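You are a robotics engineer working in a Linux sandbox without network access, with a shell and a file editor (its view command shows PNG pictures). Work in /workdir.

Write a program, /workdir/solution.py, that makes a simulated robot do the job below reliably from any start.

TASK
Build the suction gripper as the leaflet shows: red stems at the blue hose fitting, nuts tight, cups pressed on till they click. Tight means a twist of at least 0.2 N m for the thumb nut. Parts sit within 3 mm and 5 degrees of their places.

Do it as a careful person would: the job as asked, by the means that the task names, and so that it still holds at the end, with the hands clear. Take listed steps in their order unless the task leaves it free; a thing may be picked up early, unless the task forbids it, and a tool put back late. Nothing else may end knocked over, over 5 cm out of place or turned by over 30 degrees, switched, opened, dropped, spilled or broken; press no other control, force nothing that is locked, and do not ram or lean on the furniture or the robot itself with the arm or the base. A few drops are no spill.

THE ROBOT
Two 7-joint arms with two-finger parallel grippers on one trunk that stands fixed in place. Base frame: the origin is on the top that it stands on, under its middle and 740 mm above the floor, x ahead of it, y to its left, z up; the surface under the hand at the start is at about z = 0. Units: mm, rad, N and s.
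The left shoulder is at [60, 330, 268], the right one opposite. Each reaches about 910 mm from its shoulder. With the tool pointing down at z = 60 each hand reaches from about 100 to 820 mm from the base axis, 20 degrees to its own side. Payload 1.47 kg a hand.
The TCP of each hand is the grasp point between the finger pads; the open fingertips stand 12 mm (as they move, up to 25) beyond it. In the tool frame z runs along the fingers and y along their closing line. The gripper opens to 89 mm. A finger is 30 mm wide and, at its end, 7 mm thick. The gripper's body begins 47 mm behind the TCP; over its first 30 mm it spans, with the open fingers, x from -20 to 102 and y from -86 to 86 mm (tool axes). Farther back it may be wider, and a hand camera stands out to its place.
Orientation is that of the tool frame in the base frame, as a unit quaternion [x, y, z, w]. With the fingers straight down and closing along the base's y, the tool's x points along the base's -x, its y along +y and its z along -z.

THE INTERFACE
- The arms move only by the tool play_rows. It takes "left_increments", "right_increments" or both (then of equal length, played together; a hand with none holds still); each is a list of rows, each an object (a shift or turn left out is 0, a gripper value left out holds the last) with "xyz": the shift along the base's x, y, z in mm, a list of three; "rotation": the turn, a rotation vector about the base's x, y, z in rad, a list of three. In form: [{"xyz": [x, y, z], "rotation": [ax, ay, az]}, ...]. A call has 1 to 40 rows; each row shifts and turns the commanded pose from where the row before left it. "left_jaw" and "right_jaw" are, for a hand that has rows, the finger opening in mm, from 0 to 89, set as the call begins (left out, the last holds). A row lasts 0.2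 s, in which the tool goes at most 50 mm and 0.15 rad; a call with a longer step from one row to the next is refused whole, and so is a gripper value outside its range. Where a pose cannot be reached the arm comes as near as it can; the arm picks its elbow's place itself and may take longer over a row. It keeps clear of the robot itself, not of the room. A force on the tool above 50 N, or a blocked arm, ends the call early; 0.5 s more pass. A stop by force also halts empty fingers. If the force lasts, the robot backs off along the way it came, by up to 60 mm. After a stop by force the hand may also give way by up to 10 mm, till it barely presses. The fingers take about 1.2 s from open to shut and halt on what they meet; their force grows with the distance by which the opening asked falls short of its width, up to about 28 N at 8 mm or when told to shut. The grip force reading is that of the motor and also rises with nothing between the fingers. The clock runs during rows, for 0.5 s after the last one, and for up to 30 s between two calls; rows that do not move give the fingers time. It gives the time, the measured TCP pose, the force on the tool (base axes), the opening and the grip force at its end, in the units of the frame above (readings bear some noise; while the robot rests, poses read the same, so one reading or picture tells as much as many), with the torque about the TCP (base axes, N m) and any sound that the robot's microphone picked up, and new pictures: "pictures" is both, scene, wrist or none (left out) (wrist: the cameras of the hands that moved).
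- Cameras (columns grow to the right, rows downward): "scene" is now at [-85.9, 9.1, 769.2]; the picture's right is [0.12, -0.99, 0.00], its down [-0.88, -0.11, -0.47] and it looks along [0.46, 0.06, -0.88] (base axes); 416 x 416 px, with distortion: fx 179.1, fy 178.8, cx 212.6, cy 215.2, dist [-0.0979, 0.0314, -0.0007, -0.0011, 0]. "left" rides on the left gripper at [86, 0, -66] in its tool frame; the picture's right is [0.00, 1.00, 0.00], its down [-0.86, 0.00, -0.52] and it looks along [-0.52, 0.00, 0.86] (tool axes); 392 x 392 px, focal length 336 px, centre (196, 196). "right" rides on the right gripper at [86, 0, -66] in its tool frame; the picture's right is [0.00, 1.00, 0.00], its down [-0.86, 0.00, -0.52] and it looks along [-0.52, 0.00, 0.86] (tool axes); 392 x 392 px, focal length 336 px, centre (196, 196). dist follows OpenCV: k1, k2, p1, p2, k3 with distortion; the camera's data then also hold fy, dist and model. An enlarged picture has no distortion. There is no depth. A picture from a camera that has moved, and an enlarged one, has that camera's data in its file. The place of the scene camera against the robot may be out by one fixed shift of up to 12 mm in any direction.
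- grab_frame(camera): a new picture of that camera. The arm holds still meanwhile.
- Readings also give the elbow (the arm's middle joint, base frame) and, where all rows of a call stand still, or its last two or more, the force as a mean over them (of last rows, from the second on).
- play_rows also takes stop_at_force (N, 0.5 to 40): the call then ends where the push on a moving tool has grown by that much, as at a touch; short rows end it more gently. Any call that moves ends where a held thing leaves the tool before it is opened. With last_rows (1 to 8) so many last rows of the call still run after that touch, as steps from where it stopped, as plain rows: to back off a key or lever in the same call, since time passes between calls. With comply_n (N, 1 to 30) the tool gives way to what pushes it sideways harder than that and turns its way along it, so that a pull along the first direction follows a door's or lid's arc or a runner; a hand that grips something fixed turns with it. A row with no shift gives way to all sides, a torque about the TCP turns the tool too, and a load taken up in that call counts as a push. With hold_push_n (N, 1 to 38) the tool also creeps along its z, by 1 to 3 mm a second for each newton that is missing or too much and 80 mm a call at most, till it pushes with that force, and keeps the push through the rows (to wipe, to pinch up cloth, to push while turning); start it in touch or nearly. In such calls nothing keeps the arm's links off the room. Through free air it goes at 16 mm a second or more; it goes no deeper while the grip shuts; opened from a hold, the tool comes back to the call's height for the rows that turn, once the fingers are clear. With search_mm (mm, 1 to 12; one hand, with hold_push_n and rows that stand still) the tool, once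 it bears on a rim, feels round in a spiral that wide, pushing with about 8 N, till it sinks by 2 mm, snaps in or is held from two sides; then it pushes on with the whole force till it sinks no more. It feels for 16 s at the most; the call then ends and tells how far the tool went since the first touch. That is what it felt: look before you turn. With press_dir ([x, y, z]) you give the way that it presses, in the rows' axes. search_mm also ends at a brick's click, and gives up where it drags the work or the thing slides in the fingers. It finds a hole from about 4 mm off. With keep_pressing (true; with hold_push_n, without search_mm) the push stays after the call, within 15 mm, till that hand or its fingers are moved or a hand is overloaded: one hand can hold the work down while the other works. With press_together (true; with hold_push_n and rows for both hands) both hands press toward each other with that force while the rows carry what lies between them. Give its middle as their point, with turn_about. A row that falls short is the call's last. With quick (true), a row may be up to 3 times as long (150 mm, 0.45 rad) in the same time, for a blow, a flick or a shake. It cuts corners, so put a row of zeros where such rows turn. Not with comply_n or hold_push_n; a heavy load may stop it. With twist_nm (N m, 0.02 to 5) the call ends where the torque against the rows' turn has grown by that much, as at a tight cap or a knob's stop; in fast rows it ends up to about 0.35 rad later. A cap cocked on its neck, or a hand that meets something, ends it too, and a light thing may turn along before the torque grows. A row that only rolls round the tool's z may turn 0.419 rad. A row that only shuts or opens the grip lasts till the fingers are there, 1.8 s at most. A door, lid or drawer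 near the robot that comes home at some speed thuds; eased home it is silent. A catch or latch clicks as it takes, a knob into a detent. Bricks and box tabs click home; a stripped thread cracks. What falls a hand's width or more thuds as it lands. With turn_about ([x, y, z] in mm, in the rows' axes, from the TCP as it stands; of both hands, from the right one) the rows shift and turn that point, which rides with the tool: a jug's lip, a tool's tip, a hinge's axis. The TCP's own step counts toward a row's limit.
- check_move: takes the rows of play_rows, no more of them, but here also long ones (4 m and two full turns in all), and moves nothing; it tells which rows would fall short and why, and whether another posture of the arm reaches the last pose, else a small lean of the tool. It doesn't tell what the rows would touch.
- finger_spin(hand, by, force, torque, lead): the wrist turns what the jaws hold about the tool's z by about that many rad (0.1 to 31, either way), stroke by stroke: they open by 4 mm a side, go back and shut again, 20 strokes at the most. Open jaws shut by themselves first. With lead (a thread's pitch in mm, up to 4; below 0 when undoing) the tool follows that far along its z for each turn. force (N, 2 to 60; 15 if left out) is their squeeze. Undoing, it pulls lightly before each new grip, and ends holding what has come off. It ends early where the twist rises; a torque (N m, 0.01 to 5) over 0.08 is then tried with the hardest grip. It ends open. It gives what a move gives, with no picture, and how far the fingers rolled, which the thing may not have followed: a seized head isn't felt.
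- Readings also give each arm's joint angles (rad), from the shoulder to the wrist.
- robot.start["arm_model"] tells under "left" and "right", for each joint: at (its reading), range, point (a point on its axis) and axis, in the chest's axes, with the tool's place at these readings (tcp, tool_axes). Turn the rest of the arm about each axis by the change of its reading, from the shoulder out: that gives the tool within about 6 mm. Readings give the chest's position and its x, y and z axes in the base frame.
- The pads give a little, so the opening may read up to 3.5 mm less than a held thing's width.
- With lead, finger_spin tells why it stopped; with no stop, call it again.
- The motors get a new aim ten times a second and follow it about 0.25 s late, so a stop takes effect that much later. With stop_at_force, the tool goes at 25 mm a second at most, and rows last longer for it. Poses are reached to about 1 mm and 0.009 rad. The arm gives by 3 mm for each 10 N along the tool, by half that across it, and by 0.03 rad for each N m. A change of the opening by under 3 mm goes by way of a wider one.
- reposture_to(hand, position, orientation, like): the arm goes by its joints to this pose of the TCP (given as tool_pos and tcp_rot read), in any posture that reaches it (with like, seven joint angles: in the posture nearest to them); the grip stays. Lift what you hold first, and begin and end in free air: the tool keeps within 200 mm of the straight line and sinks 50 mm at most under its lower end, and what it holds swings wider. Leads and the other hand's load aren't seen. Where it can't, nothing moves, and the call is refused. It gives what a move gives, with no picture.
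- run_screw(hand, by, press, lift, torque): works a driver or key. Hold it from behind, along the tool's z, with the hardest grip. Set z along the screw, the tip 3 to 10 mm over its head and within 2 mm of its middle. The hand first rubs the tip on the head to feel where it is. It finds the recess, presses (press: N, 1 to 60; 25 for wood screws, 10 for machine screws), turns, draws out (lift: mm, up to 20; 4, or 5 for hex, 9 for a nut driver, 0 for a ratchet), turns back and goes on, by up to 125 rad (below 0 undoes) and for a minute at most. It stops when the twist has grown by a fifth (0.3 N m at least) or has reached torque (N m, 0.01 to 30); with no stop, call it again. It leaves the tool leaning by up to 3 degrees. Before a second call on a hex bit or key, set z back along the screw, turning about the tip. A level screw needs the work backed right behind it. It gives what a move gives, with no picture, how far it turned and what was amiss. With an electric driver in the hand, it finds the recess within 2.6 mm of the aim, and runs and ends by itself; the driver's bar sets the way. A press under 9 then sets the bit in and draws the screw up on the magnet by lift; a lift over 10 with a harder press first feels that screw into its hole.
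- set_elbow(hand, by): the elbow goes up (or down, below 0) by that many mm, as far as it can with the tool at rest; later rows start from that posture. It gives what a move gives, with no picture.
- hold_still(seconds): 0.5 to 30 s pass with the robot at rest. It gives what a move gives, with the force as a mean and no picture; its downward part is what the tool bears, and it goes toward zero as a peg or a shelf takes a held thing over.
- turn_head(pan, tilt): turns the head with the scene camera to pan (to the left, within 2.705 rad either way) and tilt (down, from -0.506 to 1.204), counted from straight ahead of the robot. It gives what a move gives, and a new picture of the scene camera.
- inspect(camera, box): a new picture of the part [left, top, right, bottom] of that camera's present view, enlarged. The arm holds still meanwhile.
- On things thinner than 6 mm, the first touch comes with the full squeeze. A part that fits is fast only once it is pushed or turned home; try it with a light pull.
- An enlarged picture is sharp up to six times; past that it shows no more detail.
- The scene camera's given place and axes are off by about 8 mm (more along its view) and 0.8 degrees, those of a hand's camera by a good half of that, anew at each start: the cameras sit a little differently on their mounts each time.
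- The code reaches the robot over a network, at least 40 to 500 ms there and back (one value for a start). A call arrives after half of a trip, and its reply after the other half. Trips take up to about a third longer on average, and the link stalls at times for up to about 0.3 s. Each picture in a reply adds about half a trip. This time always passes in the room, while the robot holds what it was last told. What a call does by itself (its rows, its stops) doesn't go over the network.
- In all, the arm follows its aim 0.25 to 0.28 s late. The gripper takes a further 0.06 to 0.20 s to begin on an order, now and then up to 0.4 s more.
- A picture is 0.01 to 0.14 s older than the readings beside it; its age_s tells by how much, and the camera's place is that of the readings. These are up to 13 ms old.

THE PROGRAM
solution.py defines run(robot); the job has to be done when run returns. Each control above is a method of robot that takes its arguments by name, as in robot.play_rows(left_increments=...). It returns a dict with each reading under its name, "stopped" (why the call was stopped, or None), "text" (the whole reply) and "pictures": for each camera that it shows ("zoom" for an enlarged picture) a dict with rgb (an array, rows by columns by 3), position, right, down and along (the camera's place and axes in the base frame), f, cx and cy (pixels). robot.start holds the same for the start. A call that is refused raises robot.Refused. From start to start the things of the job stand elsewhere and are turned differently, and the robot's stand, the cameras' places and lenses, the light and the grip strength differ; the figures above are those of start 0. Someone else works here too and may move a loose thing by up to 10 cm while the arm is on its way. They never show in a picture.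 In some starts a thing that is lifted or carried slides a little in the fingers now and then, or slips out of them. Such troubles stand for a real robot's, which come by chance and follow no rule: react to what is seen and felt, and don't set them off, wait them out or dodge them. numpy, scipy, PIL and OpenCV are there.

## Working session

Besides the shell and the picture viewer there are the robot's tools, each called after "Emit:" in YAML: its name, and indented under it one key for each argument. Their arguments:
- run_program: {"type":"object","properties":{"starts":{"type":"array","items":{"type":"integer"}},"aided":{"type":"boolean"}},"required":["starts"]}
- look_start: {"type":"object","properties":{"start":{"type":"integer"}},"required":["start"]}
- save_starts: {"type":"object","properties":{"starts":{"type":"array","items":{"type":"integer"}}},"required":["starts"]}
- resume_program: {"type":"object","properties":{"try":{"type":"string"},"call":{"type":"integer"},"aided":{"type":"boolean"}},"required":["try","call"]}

Start 0 reads:
t: 0.0
left_tool_pos: [494.9, 420.6, 300.4]
left_tcp_rot: [0.0, 1.0, 0.0, 0.0]
left_wrist_force: [-0.9, -0.1, 0.2]
left_moment: [-0.02, 0.0, 0.0]
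left_grip_width: 89.1
left_grip_force: 0.0
left_joint angles: [-0.923, -0.154, 0.668, 1.962, 0.098, 1.302, 2.855]
left_elbow: [84.3, 304.8, 563.4]
right_tool_pos: [388.6, -48.1, 302.4]
right_tcp_rot: [0.0, 1.0, 0.0, 0.0]
right_wrist_force: [0.4, 0.6, -0.2]
right_moment: [0.02, 0.0, 0.0]
right_grip_width: 89.1
right_grip_force: 0.0
right_joint angles: [0.635, -0.157, 0.068, 1.997, 0.01, 1.302, -2.442]
right_elbow: [63.1, -324.8, 565.1]
chest position: [0.2, 0.1, 267.9]
chest axes: [[1.0, 0.0004, 0.0], [-0.0004, 1.0, 0.0], [0.0, 0.0, 1.0]]
head pan, tilt: [0.122, 1.084]
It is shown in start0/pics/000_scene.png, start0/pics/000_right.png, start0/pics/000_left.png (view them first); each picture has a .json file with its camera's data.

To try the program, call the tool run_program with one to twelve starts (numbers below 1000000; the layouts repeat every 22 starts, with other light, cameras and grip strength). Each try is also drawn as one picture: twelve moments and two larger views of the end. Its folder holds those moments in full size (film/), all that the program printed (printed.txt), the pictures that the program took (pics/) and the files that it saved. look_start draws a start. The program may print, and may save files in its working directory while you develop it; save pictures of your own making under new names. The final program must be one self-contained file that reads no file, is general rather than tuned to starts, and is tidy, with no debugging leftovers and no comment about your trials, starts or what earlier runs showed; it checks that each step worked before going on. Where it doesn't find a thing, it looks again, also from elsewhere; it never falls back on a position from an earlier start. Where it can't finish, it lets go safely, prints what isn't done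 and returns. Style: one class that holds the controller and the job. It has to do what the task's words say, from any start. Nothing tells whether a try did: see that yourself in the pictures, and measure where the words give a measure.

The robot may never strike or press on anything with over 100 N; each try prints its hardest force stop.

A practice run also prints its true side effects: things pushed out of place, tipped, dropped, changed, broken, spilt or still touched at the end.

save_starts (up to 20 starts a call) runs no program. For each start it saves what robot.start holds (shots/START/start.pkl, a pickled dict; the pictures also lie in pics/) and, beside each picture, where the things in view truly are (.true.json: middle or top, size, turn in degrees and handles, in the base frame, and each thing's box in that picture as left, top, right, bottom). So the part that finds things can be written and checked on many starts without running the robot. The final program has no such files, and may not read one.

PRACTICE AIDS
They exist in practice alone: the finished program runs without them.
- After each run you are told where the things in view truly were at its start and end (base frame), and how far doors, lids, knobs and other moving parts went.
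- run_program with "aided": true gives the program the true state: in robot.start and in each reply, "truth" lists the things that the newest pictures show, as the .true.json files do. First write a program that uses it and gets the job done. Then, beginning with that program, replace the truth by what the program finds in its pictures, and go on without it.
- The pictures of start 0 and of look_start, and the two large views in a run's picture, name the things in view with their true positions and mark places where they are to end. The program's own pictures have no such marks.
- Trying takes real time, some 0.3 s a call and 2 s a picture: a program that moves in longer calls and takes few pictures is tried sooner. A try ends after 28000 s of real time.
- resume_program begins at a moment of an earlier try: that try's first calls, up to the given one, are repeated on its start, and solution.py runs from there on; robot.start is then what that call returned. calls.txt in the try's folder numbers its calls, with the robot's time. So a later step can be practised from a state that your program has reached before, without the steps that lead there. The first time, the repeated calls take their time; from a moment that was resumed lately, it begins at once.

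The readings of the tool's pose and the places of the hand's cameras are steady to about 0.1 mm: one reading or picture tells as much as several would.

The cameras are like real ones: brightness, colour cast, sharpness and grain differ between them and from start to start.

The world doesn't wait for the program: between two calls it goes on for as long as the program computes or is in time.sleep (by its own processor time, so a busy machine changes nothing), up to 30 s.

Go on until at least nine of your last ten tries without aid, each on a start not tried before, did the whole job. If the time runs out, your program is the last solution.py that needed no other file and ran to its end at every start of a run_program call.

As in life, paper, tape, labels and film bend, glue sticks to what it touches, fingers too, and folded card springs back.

```bash
cd /workdir; ls -laR . | head -60; cat start0/pics/*.json
```

```text
.:
total 16
drwxr-xr-x  4 agent agent 4096 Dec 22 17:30 .
drwxr-xr-x 22 root  root  4096 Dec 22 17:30 ..
drwxr-xr-x  2 agent agent 4096 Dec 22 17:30 pics
drwxr-xr-x  3 agent agent 4096 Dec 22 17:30 start0

./pics:
total 8
drwxr-xr-x 2 agent agent 4096 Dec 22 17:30 .
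drwxr-xr-x 4 agent agent 4096 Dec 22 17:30 ..

./start0:
total 12
drwxr-xr-x 3 agent agent 4096 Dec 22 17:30 .
drwxr-xr-x 4 agent agent 4096 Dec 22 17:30 ..
drwxr-xr-x 2 agent agent 4096 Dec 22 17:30 pics

./start0/pics:
total 604
drwxr-xr-x 2 agent agent   4096 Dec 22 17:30 .
drwxr-xr-x 3 agent agent   4096 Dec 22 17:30 ..
-rw-r--r-- 1 agent agent    191 Jan  1  1970 000_left.json
-rw-r--r-- 1 agent agent 170148 Jan  1  1970 000_left.png
-rw-r--r-- 1 agent agent    192 Jan  1  1970 000_right.json
-rw-r--r-- 1 agent agent 188781 Jan  1  1970 000_right.png
-rw-r--r-- 1 agent agent    273 Jan  1  1970 000_scene.json
-rw-r--r-- 1 agent agent 229655 Jan  1  1970 000_scene.png
{"position": [409.0, 420.6, 366.4], "right": [-0.0017, 1.0, 0.0008], "down": [0.8567, 0.001, 0.5158], "along": [0.5158, 0.0015, -0.8567], "f": 336.4, "cx": 196.0, "cy": 196.0, "age_s": 0.028}{"position": [300.5, -48.6, 369.2], "right": [-0.0014, 1.0, 0.0008], "down": [0.8567, 0.0008, 0.5159], "along": [0.5159, 0.0014, -0.8567], "f": 336.4, "cx": 196.0, "cy": 196.0, "age_s": 0.035}{"position": [-85.9, 9.1, 769.2], "right": [0.1223, -0.9925, 0.0], "down": [-0.8775, -0.1082, -0.4672], "along": [0.4637, 0.0572, -0.8842], "f": 179.1, "cx": 212.6, "cy": 215.2, "fy": 178.8, "dist": [-0.0979, 0.0314, -0.0007, -0.0011, 0], "model": "radial", "age_s": 0.034}
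```

View /workdir/start0/pics/000_scene.png

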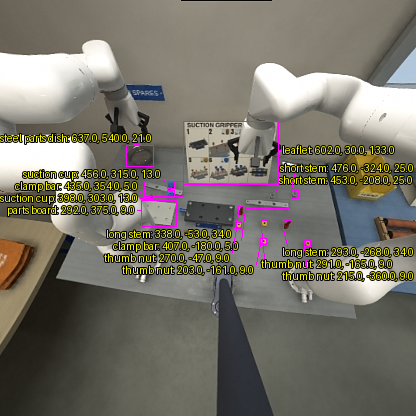

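View /workdir/start0/pics/000_right.png

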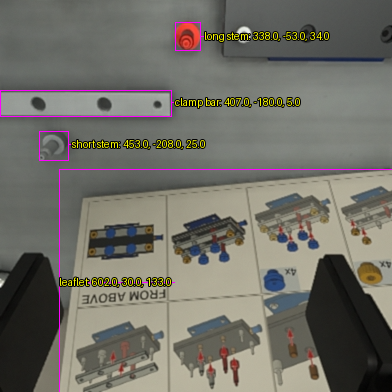

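View /workdir/start0/pics/000_left.png

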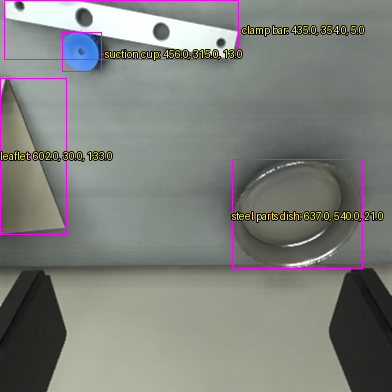

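Emit:
save_starts:
  starts: [0,1,2,3,4,5,6,7,8,9,10,11,12,13,14,15,16,17,18,19]

```text
shots/0: start.pkl, pics/000_scene.true.json, pics/000_right.true.json, pics/000_left.true.json
shots/1: start.pkl, pics/000_scene.true.json, pics/000_right.true.json, pics/000_left.true.json
shots/2: start.pkl, pics/000_scene.true.json, pics/000_right.true.json, pics/000_left.true.json
shots/3: start.pkl, pics/000_scene.true.json, pics/000_right.true.json, pics/000_left.true.json
shots/4: start.pkl, pics/000_scene.true.json, pics/000_right.true.json, pics/000_left.true.json
shots/5: start.pkl, pics/000_scene.true.json, pics/000_right.true.json, pics/000_left.true.json
shots/6: start.pkl, pics/000_scene.true.json, pics/000_right.true.json, pics/000_left.true.json
shots/7: start.pkl, pics/000_scene.true.json, pics/000_right.true.json, pics/000_left.true.json
shots/8: start.pkl, pics/000_scene.true.json, pics/000_right.true.json, pics/000_left.true.json
shots/9: start.pkl, pics/000_scene.true.json, pics/000_right.true.json, pics/000_left.true.json
shots/10: start.pkl, pics/000_scene.true.json, pics/000_right.true.json, pics/000_left.true.json
shots/11: start.pkl, pics/000_scene.true.json, pics/000_right.true.json, pics/000_left.true.json
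shots/12: start.pkl, pics/000_scene.true.json, pics/000_right.true.json, pics/000_left.true.json
shots/13: start.pkl, pics/000_scene.true.json, pics/000_right.true.json, pics/000_left.true.json
shots/14: start.pkl, pics/000_scene.true.json, pics/000_right.true.json, pics/000_left.true.json
shots/15: start.pkl, pics/000_scene.true.json, pics/000_right.true.json, pics/000_left.true.json
shots/16: start.pkl, pics/000_scene.true.json, pics/000_right.true.json, pics/000_left.true.json
shots/17: start.pkl, pics/000_scene.true.json, pics/000_right.true.json, pics/000_left.true.json
shots/18: start.pkl, pics/000_scene.true.json, pics/000_right.true.json, pics/000_left.true.json
shots/19: start.pkl, pics/000_scene.true.json, pics/000_right.true.json, pics/000_left.true.json
```

```bash
cd /workdir; ls -R shots | head -40; nproc; free -g; python3 -c "import cv2, scipy, numpy; print(cv2.__version__, scipy.__version__, numpy.__version__)"; pip list 2>/dev/null | head -50
```

```text
shots:
0
1
10
11
12
13
14
15
16
17
18
19
2
3
4
5
6
7
8
9

shots/0:
pics
start.pkl

shots/0/pics:
000_left.json
000_left.png
000_left.true.json
000_right.json
000_right.png
000_right.true.json
000_scene.json
000_scene.png
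000_scene.true.json

shots/1:
pics
start.pkl
2
               total        used        free      shared  buff/cache   available
Mem:               3           0           3           0           0           3
Swap:              0           0           0
4.12.0 1.16.1 2.3.5
```

```bash
cd /workdir; cat shots/0/pics/000_scene.true.json; echo; python3 -c "
import pickle
d=pickle.load(open('shots/0/start.pkl','rb'))
for k,v in d.items():
    if k=='pictures':
        for c,p in v.items(): print(c,{a:(b if a!='rgb' else b.shape) for a,b in p.items()})
    else: print(k,v)
"
```

```text
{"time_s": 0.0, "things": [{"name": "long stem", "centre": [293.0, -268.0, 34.0], "size": [24.0, 23.0, 67.0], "yaw": -106.0, "tilt": 0, "foot_top_z": [0.0, 67.0], "box": [283, 220, 291, 229]}, {"name": "long stem", "centre": [338.0, -53.0, 34.0], "size": [24.0, 23.0, 67.0], "yaw": 18.0, "tilt": 0, "foot_top_z": [0.0, 67.0], "box": [238, 206, 243, 215]}, {"name": "short stem", "centre": [453.0, -208.0, 25.0], "size": [24.0, 23.0, 49.0], "yaw": -21.0, "tilt": 0, "foot_top_z": [0.0, 49.0], "box": [269, 191, 275, 199]}, {"name": "short stem", "centre": [476.0, -324.0, 25.0], "size": [24.0, 23.0, 49.0], "yaw": 97.0, "tilt": 0, "foot_top_z": [0.0, 49.0], "box": [291, 190, 298, 198]}, {"name": "clamp bar", "centre": [435.0, 354.0, 5.0], "size": [216.0, 26.0, 10.0], "yaw": -100.0, "tilt": 0, "foot_top_z": [0.0, 10.0], "box": [144, 181, 183, 196]}, {"name": "clamp bar", "centre": [407.0, -180.0, 5.0], "size": [216.0, 26.0, 10.0], "yaw": -90.0, "tilt": 0, "foot_top_z": [0.0, 10.0], "box": [245, 199, 289, 208]}, {"name": "thumb nut", "centre": [270.0, -47.0, 9.0], "size": [26.0, 26.0, 18.0], "yaw": -45.0, "tilt": 0, "foot_top_z": [0.0, 18.0], "box": [236, 222, 241, 228]}, {"name": "thumb nut", "centre":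 [291.0, -165.0, 9.0], "size": [26.0, 26.0, 18.0], "yaw": -174.0, "tilt": 0, "foot_top_z": [0.0, 18.0], "box": [261, 220, 267, 227]}, {"name": "thumb nut", "centre": [203.0, -161.0, 9.0], "size": [26.0, 26.0, 18.0], "yaw": -67.0, "tilt": 0, "foot_top_z": [0.0, 18.0], "box": [260, 238, 266, 244]}, {"name": "suction cup", "centre": [456.0, 315.0, 13.0], "size": [33.0, 32.0, 26.0], "yaw": -63.0, "tilt": 0, "foot_top_z": [0.0, 26.0], "box": [167, 181, 174, 188]}, {"name": "thumb nut", "centre": [215.0, -360.0, 9.0], "size": [26.0, 26.0, 18.0], "yaw": -101.0, "tilt": 0, "foot_top_z": [0.0, 18.0], "box": [304, 240, 310, 246]}, {"name": "suction cup", "centre": [398.0, 303.0, 13.0], "size": [33.0, 32.0, 26.0], "yaw": -29.0, "tilt": 0, "foot_top_z": [0.0, 26.0], "box": [167, 190, 174, 197]}, {"name": "leaflet", "centre": [602.0, 30.0, 133.0], "size": [420.0, 193.0, 265.0], "yaw": -84.0, "tilt": 0, "foot_top_z": [0.0, 265.0], "box": [183, 121, 278, 184]}, {"name": "steel parts dish", "centre": [637.0, 540.0, 21.0], "size": [150.0, 146.0, 42.0], "yaw": -90.0, "tilt": 0, "foot_top_z": [0.0, 42.0], "box": [126, 145, 153, 166]}, {"name": "parts board", "centre": [292.0, 375.0, 9.0], "size": [220.0, 120.0, 17.0], "yaw": -90.0, "tilt": 0, "foot_top_z": [0.0, 17.0], "box": [141, 200, 176, 226]}]}
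stopped None
text t: 0.0
left_tool_pos: [494.9, 420.6, 300.4]
left_tcp_rot: [0.0, 1.0, 0.0, 0.0]
left_wrist_force: [-0.9, -0.1, 0.2]
left_moment: [-0.02, 0.0, 0.0]
left_grip_width: 89.1
left_grip_force: 0.0
left_joint angles: [-0.923, -0.154, 0.668, 1.962, 0.098, 1.302, 2.855]
left_elbow: [84.3, 304.8, 563.4]
right_tool_pos: [388.6, -48.1, 302.4]
right_tcp_rot: [0.0, 1.0, 0.0, 0.0]
right_wrist_force: [0.4, 0.6, -0.2]
right_moment: [0.02, 0.0, 0.0]
right_grip_width: 89.1
right_grip_force: 0.0
right_joint angles: [0.635, -0.157, 0.068, 1.997, 0.01, 1.302, -2.442]
right_elbow: [63.1, -324.8, 565.1]
chest position: [0.2, 0.1, 267.9]
chest axes: [[1.0, 0.0004, 0.0], [-0.0004, 1.0, 0.0], [0.0, 0.0, 1.0]]
head pan, tilt: [0.122, 1.084]
t 0.0
left_tool_pos [494.9, 420.6, 300.4]
left_tcp_rot [0.0, 1.0, 0.0, 0.0]
left_wrist_force [-0.9, -0.1, 0.2]
left_moment [-0.02, 0.0, 0.0]
left_grip_width 89.1
left_grip_force 0.0
left_joint angles [-0.923, -0.154, 0.668, 1.962, 0.098, 1.302, 2.855]
left_elbow [84.3, 304.8, 563.4]
right_tool_pos [388.6, -48.1, 302.4]
right_tcp_rot [0.0, 1.0, 0.0, 0.0]
right_wrist_force [0.4, 0.6, -0.2]
right_moment [0.02, 0.0, 0.0]
right_grip_width 89.1
right_grip_force 0.0
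right_joint angles [0.635, -0.157, 0.068, 1.997, 0.01, 1.302, -2.442]
right_elbow [63.1, -324.8, 565.1]
chest position [0.2, 0.1, 267.9]
chest axes [[1.0, 0.0004, 0.0], [-0.0004, 1.0, 0.0], [0.0, 0.0, 1.0]]
head pan, tilt [0.122, 1.084]
scene {'position': array([-85.9,   9.1, 769.2]), 'right': array([ 0.1223, -0.9925,  0.    ]), 'down': array([-0.8775, -0.1082, -0.4672]), 'along': array([ 0.4637,  0.0572, -0.8842]), 'f': 179.1, 'cx': 212.6, 'cy': 215.2, 'fy': 178.8, 'dist': array([-0.0979,  0.0314, -0.0007, -0.0011,  0.    ]), 'model': 'radial', 'age_s': 0.034, 'rgb': (416, 416, 3)}
right {'position': array([300.5, -48.6, 369.2]), 'right': array([-1.4e-03,  1.0e+00,  8.0e-04]), 'down': array([8.567e-01, 8.000e-04, 5.159e-01]), 'along': array([ 0.5159,  0.0014, -0.8567]), 'f': 336.4, 'cx': 196.0, 'cy': 196.0, 'age_s': 0.035, 'rgb': (392, 392, 3)}
left {'position': array([409. , 420.6, 366.4]), 'right': array([-1.7e-03,  1.0e+00,  8.0e-04]), 'down': array([0.8567, 0.001 , 0.5158]), 'along': array([ 0.5158,  0.0015, -0.8567]), 'f': 336.4, 'cx': 196.0, 'cy': 196.0, 'age_s': 0.028, 'rgb': (392, 392, 3)}
arm_model {'left': {'at': [-0.92258, -0.15324, 0.66811, 1.96192, 0.09809, 1.30202, 2.85553], 'range': [[-3.05433, 3.05433], [-2.02458, 2.05949], [-3.05433, 3.05433], [-0.05236, 3.15905], [-3.05433, 3.05433], [-1.65806, 3.10669], [-3.05433, 3.05433]], 'point': [[60.0, 330.0, 0.0], [60.0, 330.0, 0.0], [33.0, 294.3, 289.6], [83.5, 307.2, 295.9], [422.0, 398.9, 279.2], [422.0, 398.9, 279.2], [494.9, 420.4, 182.1]], 'axis': [[0.0, 0.0, -1.0], [-0.7972, 0.6037, 0.0], [0.0922, 0.1217, -0.9883], [-0.2561, 0.962, 0.0946], [-0.9247, -0.2723, 0.2659], [-0.2825, 0.9593, 0.0001], [0.0004, 0.0, 1.0]], 'slides': [False, False, False, False, False, False, False], 'tcp': [494.9, 420.4, 32.3],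 'tool_axes': [[-1.0, -0.0004, 0.0004], [-0.0004, 1.0, 0.0], [-0.0004, 0.0, -1.0]]}, 'right': {'at': [0.63513, -0.15725, 0.06807, 1.99648, 0.01117, 1.30219, -2.44259], 'range': [[-3.05433, 3.05433], [-2.02458, 2.05949], [-3.05433, 3.05433], [-0.05236, 3.15905], [-3.05433, 3.05433], [-1.65806, 3.10669], [-3.05433, 3.05433]], 'point': [[60.0, -330.0, 0.0], [60.0, -330.0, 0.0], [23.0, -357.2, 289.4], [62.6, -323.7, 297.6], [330.5, -97.2, 281.4], [330.5, -97.2, 281.4], [388.6, -48.3, 184.4]], 'axis': [[0.0, 0.0, 1.0], [-0.5933, 0.805, 0.0], [-0.1261, -0.093, 0.9877], [-0.6459, 0.7633, -0.0107], [0.7378, 0.6206, -0.2654], [-0.6437, 0.7653, 0.0001], [-0.0001, 0.0, -1.0]], 'slides': [False, False, False, False, False, False, False], 'tcp': [388.6, -48.3, 34.6], 'tool_axes': [[-1.0, -0.0003, 0.0001], [-0.0003, 1.0, 0.0], [-0.0001, 0.0, -1.0]]}}
```

```bash
cd /workdir; mkdir -p v; python3 -c "
from PIL import Image
im=Image.new('RGB',(1600,1200))
for i in range(6):
    a=Image.open(f'shots/{i}/pics/000_scene.png').crop((110,100,350,280)).resize((800,600),Image.LANCZOS).resize((533,400))
    im.paste(a,((i%3)*533,(i//3)*400))
im.crop((0,0,1600,800)).save('v/a.png')
Image.open('shots/0/pics/000_scene.png').crop((110,100,350,280)).resize((1440,1080),Image.LANCZOS).save('v/b.png')
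"
```

```text
(no output)
```

View /workdir/v/a.png

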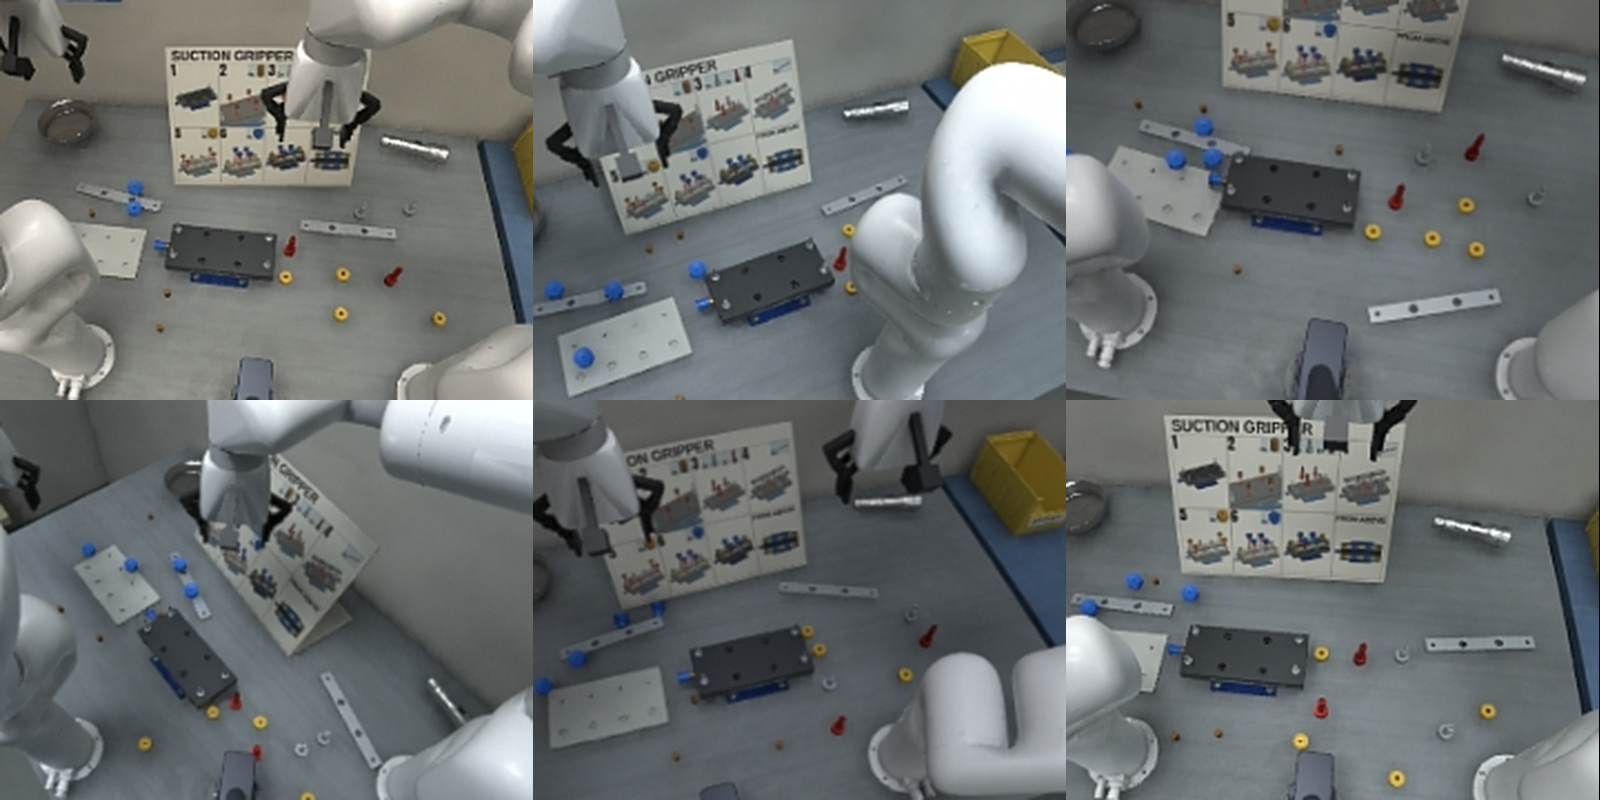

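```bash
cd /workdir; cat > solution.py <<'E'
import numpy as np, json
from PIL import Image
def run(robot):
    print(robot.start.get('truth'))
    print([m for m in dir(robot) if not m.startswith('_')])
    r=robot.play_rows(right_increments=[{"xyz":[-5,-30,5]}]*10,left_increments=[{"xyz":[-5,10,5]}]*10,pictures='both')
    print(r['text'])
    for box in ([180,115,285,190],[183,125,235,160],[230,125,282,160],[183,152,235,187],[230,152,282,187],[175,190,245,235],[135,175,190,230]):
        r=robot.inspect(camera='scene',box=box)
        print(r['text'], {k:(v if k!='rgb' else v.shape) for k,v in r['pictures']['zoom'].items()})
E
```

```text
(no output)
```

Emit:
run_program:
  starts: [0]
  aided: true

```text
start 0: the program ran to its end; ended at 5 s after 8 calls; force stops 0; side effects: none; picture: runs/002_start0/film.png
truly, at the start (base frame, mm): long stem middle [293.0, -268.0, 34.0], turned -106.0 degrees; long stem middle [338.0, -53.0, 34.0], turned 18.0 degrees; short stem middle [453.0, -208.0, 25.0], turned -21.0 degrees; short stem middle [476.0, -324.0, 25.0], turned 97.0 degrees; clamp bar middle [435.0, 354.0, 5.0], turned -100.0 degrees; clamp bar middle [407.0, -180.0, 5.0], turned -90.0 degrees; thumb nut middle [270.0, -47.0, 9.0], turned -45.0 degrees; thumb nut middle [291.0, -165.0, 9.0], turned -174.0 degrees; thumb nut middle [203.0, -161.0, 9.0], turned -67.0 degrees; suction cup middle [456.0, 315.0, 13.0], turned -63.0 degrees; thumb nut middle [215.0, -360.0, 9.0], turned -101.0 degrees; suction cup middle [398.0, 303.0, 13.0], turned -29.0 degrees; leaflet middle [602.0, 30.0, 133.0], turned -84.0 degrees; steel parts dish middle [637.0, 540.0, 21.0], turned -90.0 degrees; parts board middle [292.0, 375.0, 9.0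], turned -90.0 degrees
truly, at the end (base frame, mm): dust filter middle [379.0, 403.0, 9.0], turned 131.0 degrees; long stem middle [293.0, -268.0, 34.0], turned -106.0 degrees; long stem middle [338.0, -53.0, 34.0], turned 18.0 degrees; dust filter middle [208.0, 191.0, 9.0], turned 50.0 degrees; short stem middle [453.0, -208.0, 25.0], turned -21.0 degrees; short stem middle [476.0, -324.0, 25.0], turned 97.0 degrees; clamp bar middle [435.0, 354.0, 5.0], turned -100.0 degrees; clamp bar middle [407.0, -180.0, 5.0], turned -90.0 degrees; thumb nut middle [270.0, -47.0, 9.0], turned -45.0 degrees; thumb nut middle [291.0, -165.0, 9.0], turned -174.0 degrees; thumb nut middle [203.0, -161.0, 9.0], turned -67.0 degrees; suction cup middle [456.0, 315.0, 13.0], turned -63.0 degrees; thumb nut middle [215.0, -360.0, 9.0], turned -101.0 degrees; suction cup middle [398.0, 303.0, 13.0], turned -29.0 degrees; steel parts dish middle [637.0, 540.0, 21.0], turned -90.0 degrees; parts board middle [292.0, 375.0, 9.0], turned -90.0 degrees
_width: 89.1
right_grip_force: 0.0
right_joint angles: [0.49, -0.737, -0.351, 2.255, -0.234, 1.592, -2.922]
right_elbow: [-71.9, -421.9, 518.7]
left joints allow a turn about the tool's z of: [5.76, -0.524]
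right joints allow a turn about the tool's z of: [6.283, -1.396]
chest position: [0.2, 0.1, 267.9]
chest axes: [[1.0, 0.0, 0.0], [0.0, 1.0, 0.0], [0.0, 0.0, 1.0]]
head pan, tilt: [0.122, 1.084]
3.81 times; it has an f, cx and cy of its own {'position': array([-85.9,   9.1, 769.2]), 'right': array([ 0.122 , -0.9925,  0.    ]), 'down': array([-0.8776, -0.1078, -0.4672]), 'along': array([ 0.4637,  0.057 , -0.8842]), 'f': 682.3, 'cx': 127.6, 'cy': 455.6, 'age_s': 0.03, 'rgb': (416, 416, 3)}
7.80 times; it has an f, cx and cy of its own {'position': array([-85.9,   9.1, 769.2]), 'right': array([ 0.122 , -0.9925,  0.    ]), 'down': array([-0.8776, -0.1078, -0.4672]), 'along': array([ 0.4637,  0.057 , -0.8842]), 'f': 1396.6, 'cx': 236.1, 'cy': 786.6, 'age_s': 0.029, 'rgb': (416, 416, 3)}
7.63 times; it has an f, cx and cy of its own {'position': array([-85.9,   9.1, 769.2]), 'right': array([ 0.122 , -0.9925,  0.    ]), 'down': array([-0.8776, -0.1078, -0.4672]), 'along': array([ 0.4637,  0.057 , -0.8842]), 'f': 1366.8, 'cx': -134.4, 'cy': 778.7, 'age_s': 0.041, 'rgb': (416, 416, 3)}
7.90 times; it has an f, cx and cy of its own {'position': array([-85.9,   9.1, 769.2]), 'right': array([ 0.122 , -0.9925,  0.    ]), 'down': array([-0.8776, -0.1078, -0.4672]), 'along': array([ 0.4637,  0.057 , -0.8842]), 'f': 1415.6, 'cx': 236.5, 'cy': 573.4, 'age_s': 0.051, 'rgb': (416, 416, 3)}
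7.72 times; it has an f, cx and cy of its own {'position': array([-85.9,   9.1, 769.2]), 'right': array([ 0.122 , -0.9925,  0.    ]), 'down': array([-0.8776, -0.1078, -0.4672]), 'along': array([ 0.4637,  0.057 , -0.8842]), 'f': 1382.7, 'cx': -134.7, 'cy': 568.0, 'age_s': 0.05, 'rgb': (416, 416, 3)}
5.91 times; it has an f, cx and cy of its own {'position': array([-85.9,   9.1, 769.2]), 'right': array([ 0.122 , -0.9925,  0.    ]), 'down': array([-0.8776, -0.1078, -0.4672]), 'along': array([ 0.4637,  0.057 , -0.8842]), 'f': 1058.1, 'cx': 223.2, 'cy': 224.0, 'age_s': 0.029, 'rgb': (416, 416, 3)}
7.35 times; it has an f, cx and cy of its own {'position': array([-85.9,   9.1, 769.2]), 'right': array([ 0.122 , -0.9925,  0.    ]), 'down': array([-0.8776, -0.1078, -0.4672]), 'along': array([ 0.4637,  0.057 , -0.8842]), 'f': 1317.2, 'cx': 582.1, 'cy': 303.5, 'age_s': 0.038, 'rgb': (416, 416, 3)}
```

```bash
cd /workdir; ls -R runs/002_start0; cat runs/002_start0/printed.txt | head -60; cat runs/002_start0/calls.txt
cat > mont.py <<'E'
import sys
from PIL import Image
def mont(files,out,cols=3,size=520):
    rows=(len(files)+cols-1)//cols
    im=Image.new('RGB',(cols*size,rows*size))
    for i,f in enumerate(files):
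        a=Image.open(f).convert('RGB'); a=a.resize((size,int(size*a.height/a.width)),Image.LANCZOS)
        im.paste(a,((i%cols)*size,(i//cols)*size))
    im.save(out)
if __name__=='__main__':
    mont(sys.argv[4:],sys.argv[1],int(sys.argv[2]),int(sys.argv[3]))
E
python3 mont.py v/a.png 3 520 runs/002_start0/pics/*zoom*.png
```

```text
runs/002_start0:
calls.txt
film
film.png
pics
printed.txt
solution.py

runs/002_start0/film:
00_0s.png
01_0s.png
02_0s.png
03_3s.png
04_3s.png
05_3s.png
06_3s.png
07_3s.png
08_3s.png
09_5s.png
10_5s.png
11_5s.png

runs/002_start0/pics:
000_left.json
000_left.png
000_right.json
000_right.png
000_scene.json
000_scene.png
001_left.json
001_left.png
001_right.json
001_right.png
001_scene.json
001_scene.png
002_zoom.json
002_zoom.png
003_zoom.json
003_zoom.png
004_zoom.json
004_zoom.png
005_zoom.json
005_zoom.png
006_zoom.json
006_zoom.png
007_zoom.json
007_zoom.png
008_zoom.json
008_zoom.png
[{'name': 'long stem', 'centre': [293.0, -268.0, 34.0], 'size': [24.0, 23.0, 67.0], 'yaw': -106.0, 'tilt': 0, 'foot_top_z': [0.0, 67.0]}, {'name': 'long stem', 'centre': [338.0, -53.0, 34.0], 'size': [24.0, 23.0, 67.0], 'yaw': 18.0, 'tilt': 0, 'foot_top_z': [0.0, 67.0]}, {'name': 'short stem', 'centre': [453.0, -208.0, 25.0], 'size': [24.0, 23.0, 49.0], 'yaw': -21.0, 'tilt': 0, 'foot_top_z': [0.0, 49.0]}, {'name': 'short stem', 'centre': [476.0, -324.0, 25.0], 'size': [24.0, 23.0, 49.0], 'yaw': 97.0, 'tilt': 0, 'foot_top_z': [0.0, 49.0]}, {'name': 'clamp bar', 'centre': [435.0, 354.0, 5.0], 'size': [216.0, 26.0, 10.0], 'yaw': -100.0, 'tilt': 0, 'foot_top_z': [0.0, 10.0]}, {'name': 'clamp bar', 'centre': [407.0, -180.0, 5.0], 'size': [216.0, 26.0, 10.0], 'yaw': -90.0, 'tilt': 0, 'foot_top_z': [0.0, 10.0]}, {'name': 'thumb nut', 'centre': [270.0, -47.0, 9.0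], 'size': [26.0, 26.0, 18.0], 'yaw': -45.0, 'tilt': 0, 'foot_top_z': [0.0, 18.0]}, {'name': 'thumb nut', 'centre': [291.0, -165.0, 9.0], 'size': [26.0, 26.0, 18.0], 'yaw': -174.0, 'tilt': 0, 'foot_top_z': [0.0, 18.0]}, {'name': 'thumb nut', 'centre': [203.0, -161.0, 9.0], 'size': [26.0, 26.0, 18.0], 'yaw': -67.0, 'tilt': 0, 'foot_top_z': [0.0, 18.0]}, {'name': 'suction cup', 'centre': [456.0, 315.0, 13.0], 'size': [33.0, 32.0, 26.0], 'yaw': -63.0, 'tilt': 0, 'foot_top_z': [0.0, 26.0]}, {'name': 'thumb nut', 'centre': [215.0, -360.0, 9.0], 'size': [26.0, 26.0, 18.0], 'yaw': -101.0, 'tilt': 0, 'foot_top_z': [0.0, 18.0]}, {'name': 'suction cup', 'centre': [398.0, 303.0, 13.0], 'size': [33.0, 32.0, 26.0], 'yaw': -29.0, 'tilt': 0, 'foot_top_z': [0.0, 26.0]}, {'name': 'leaflet', 'centre': [602.0, 30.0, 133.0], 'size': [420.0, 193.0, 265.0], 'yaw': -84.0, 'tilt': 0, 'foot_top_z': [0.0, 265.0]}, {'name': 'steel parts dish', 'centre': [637.0, 540.0, 21.0], 'size': [150.0, 146.0, 42.0], 'yaw': -90.0, 'tilt': 0, 'foot_top_z': [0.0, 42.0]}, {'name': 'parts board', 'centre': [292.0, 375.0, 9.0], 'size': [220.0, 120.0, 17.0], 'yaw': -90.0, 'tilt': 0, 'foot_top_z': [0.0, 17.0]}]
['Refused', 'start']
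t: 3.4
left_tool_pos: [444.3, 520.1, 349.9]
left_tcp_rot: [0.0, 1.0, 0.0, 0.0]
left_wrist_force: [0.2, 0.6, -0.6]
left_moment: [-0.01, 0.02, -0.02]
left_grip_width: 89.1
left_grip_force: 0.0
left_joint angles: [-1.004, -0.192, 0.485, 1.871, 0.089, 1.442, 2.606]
left_elbow: [75.2, 308.8, 564.1]
right_tool_pos: [338.0, -347.5, 353.8]
right_tcp_rot: [0.0, 1.0, 0.0, 0.0]
right_wrist_force: [-0.1, -0.3, 0.2]
right_moment: [0.0, -0.01, -0.01]
right_grip_width: 89.1
right_grip_force: 0.0
right_joint angles: [0.49, -0.737, -0.351, 2.255, -0.234, 1.592, -2.922]
right_elbow: [-71.9, -421.9, 518.7]
left joints allow a turn about the tool's z of: [5.76, -0.524]
right joints allow a turn about the tool's z of: [6.283, -1.396]
chest position: [0.2, 0.1, 267.9]
chest axes: [[1.0, 0.0, 0.0], [0.0, 1.0, 0.0], [0.0, 0.0, 1.0]]
head pan, tilt: [0.122, 1.084]
3.81 times; it has an f, cx and cy of its own {'position': array([-85.9,   9.1, 769.2]), 'right': array([ 0.122 , -0.9925,  0.    ]), 'down': array([-0.8776, -0.1078, -0.4672]), 'along': array([ 0.4637,  0.057 , -0.8842]), 'f': 682.3, 'cx': 127.6, 'cy': 455.6, 'age_s': 0.03, 'rgb': (416, 416, 3)}
7.80 times; it has an f, cx and cy of its own {'position': array([-85.9,   9.1, 769.2]), 'right': array([ 0.122 , -0.9925,  0.    ]), 'down': array([-0.8776, -0.1078, -0.4672]), 'along': array([ 0.4637,  0.057 , -0.8842]), 'f': 1396.6, 'cx': 236.1, 'cy': 786.6, 'age_s': 0.029, 'rgb': (416, 416, 3)}
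7.63 times; it has an f, cx and cy of its own {'position': array([-85.9,   9.1, 769.2]), 'right': array([ 0.122 , -0.9925,  0.    ]), 'down': array([-0.8776, -0.1078, -0.4672]), 'along': array([ 0.4637,  0.057 , -0.8842]), 'f': 1366.8, 'cx': -134.4, 'cy': 778.7, 'age_s': 0.041, 'rgb': (416, 416, 3)}
7.90 times; it has an f, cx and cy of its own {'position': array([-85.9,   9.1, 769.2]), 'right': array([ 0.122 , -0.9925,  0.    ]), 'down': array([-0.8776, -0.1078, -0.4672]), 'along': array([ 0.4637,  0.057 , -0.8842]), 'f': 1415.6, 'cx': 236.5, 'cy': 573.4, 'age_s': 0.051, 'rgb': (416, 416, 3)}
7.72 times; it has an f, cx and cy of its own {'position': array([-85.9,   9.1, 769.2]), 'right': array([ 0.122 , -0.9925,  0.    ]), 'down': array([-0.8776, -0.1078, -0.4672]), 'along': array([ 0.4637,  0.057 , -0.8842]), 'f': 1382.7, 'cx': -134.7, 'cy': 568.0, 'age_s': 0.05, 'rgb': (416, 416, 3)}
5.91 times; it has an f, cx and cy of its own {'position': array([-85.9,   9.1, 769.2]), 'right': array([ 0.122 , -0.9925,  0.    ]), 'down': array([-0.8776, -0.1078, -0.4672]), 'along': array([ 0.4637,  0.057 , -0.8842]), 'f': 1058.1, 'cx': 223.2, 'cy': 224.0, 'age_s': 0.029, 'rgb': (416, 416, 3)}
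7.35 times; it has an f, cx and cy of its own {'position': array([-85.9,   9.1, 769.2]), 'right': array([ 0.122 , -0.9925,  0.    ]), 'down': array([-0.8776, -0.1078, -0.4672]), 'along': array([ 0.4637,  0.057 , -0.8842]), 'f': 1317.2, 'cx': 582.1, 'cy': 303.5, 'age_s': 0.038, 'rgb': (416, 416, 3)}
1 3.4 s play_rows
2 3.7 s inspect
3 3.9 s inspect
4 4.1 s inspect
5 4.3 s inspect
6 4.5 s inspect
7 4.7 s inspect
8 4.9 s inspect
```

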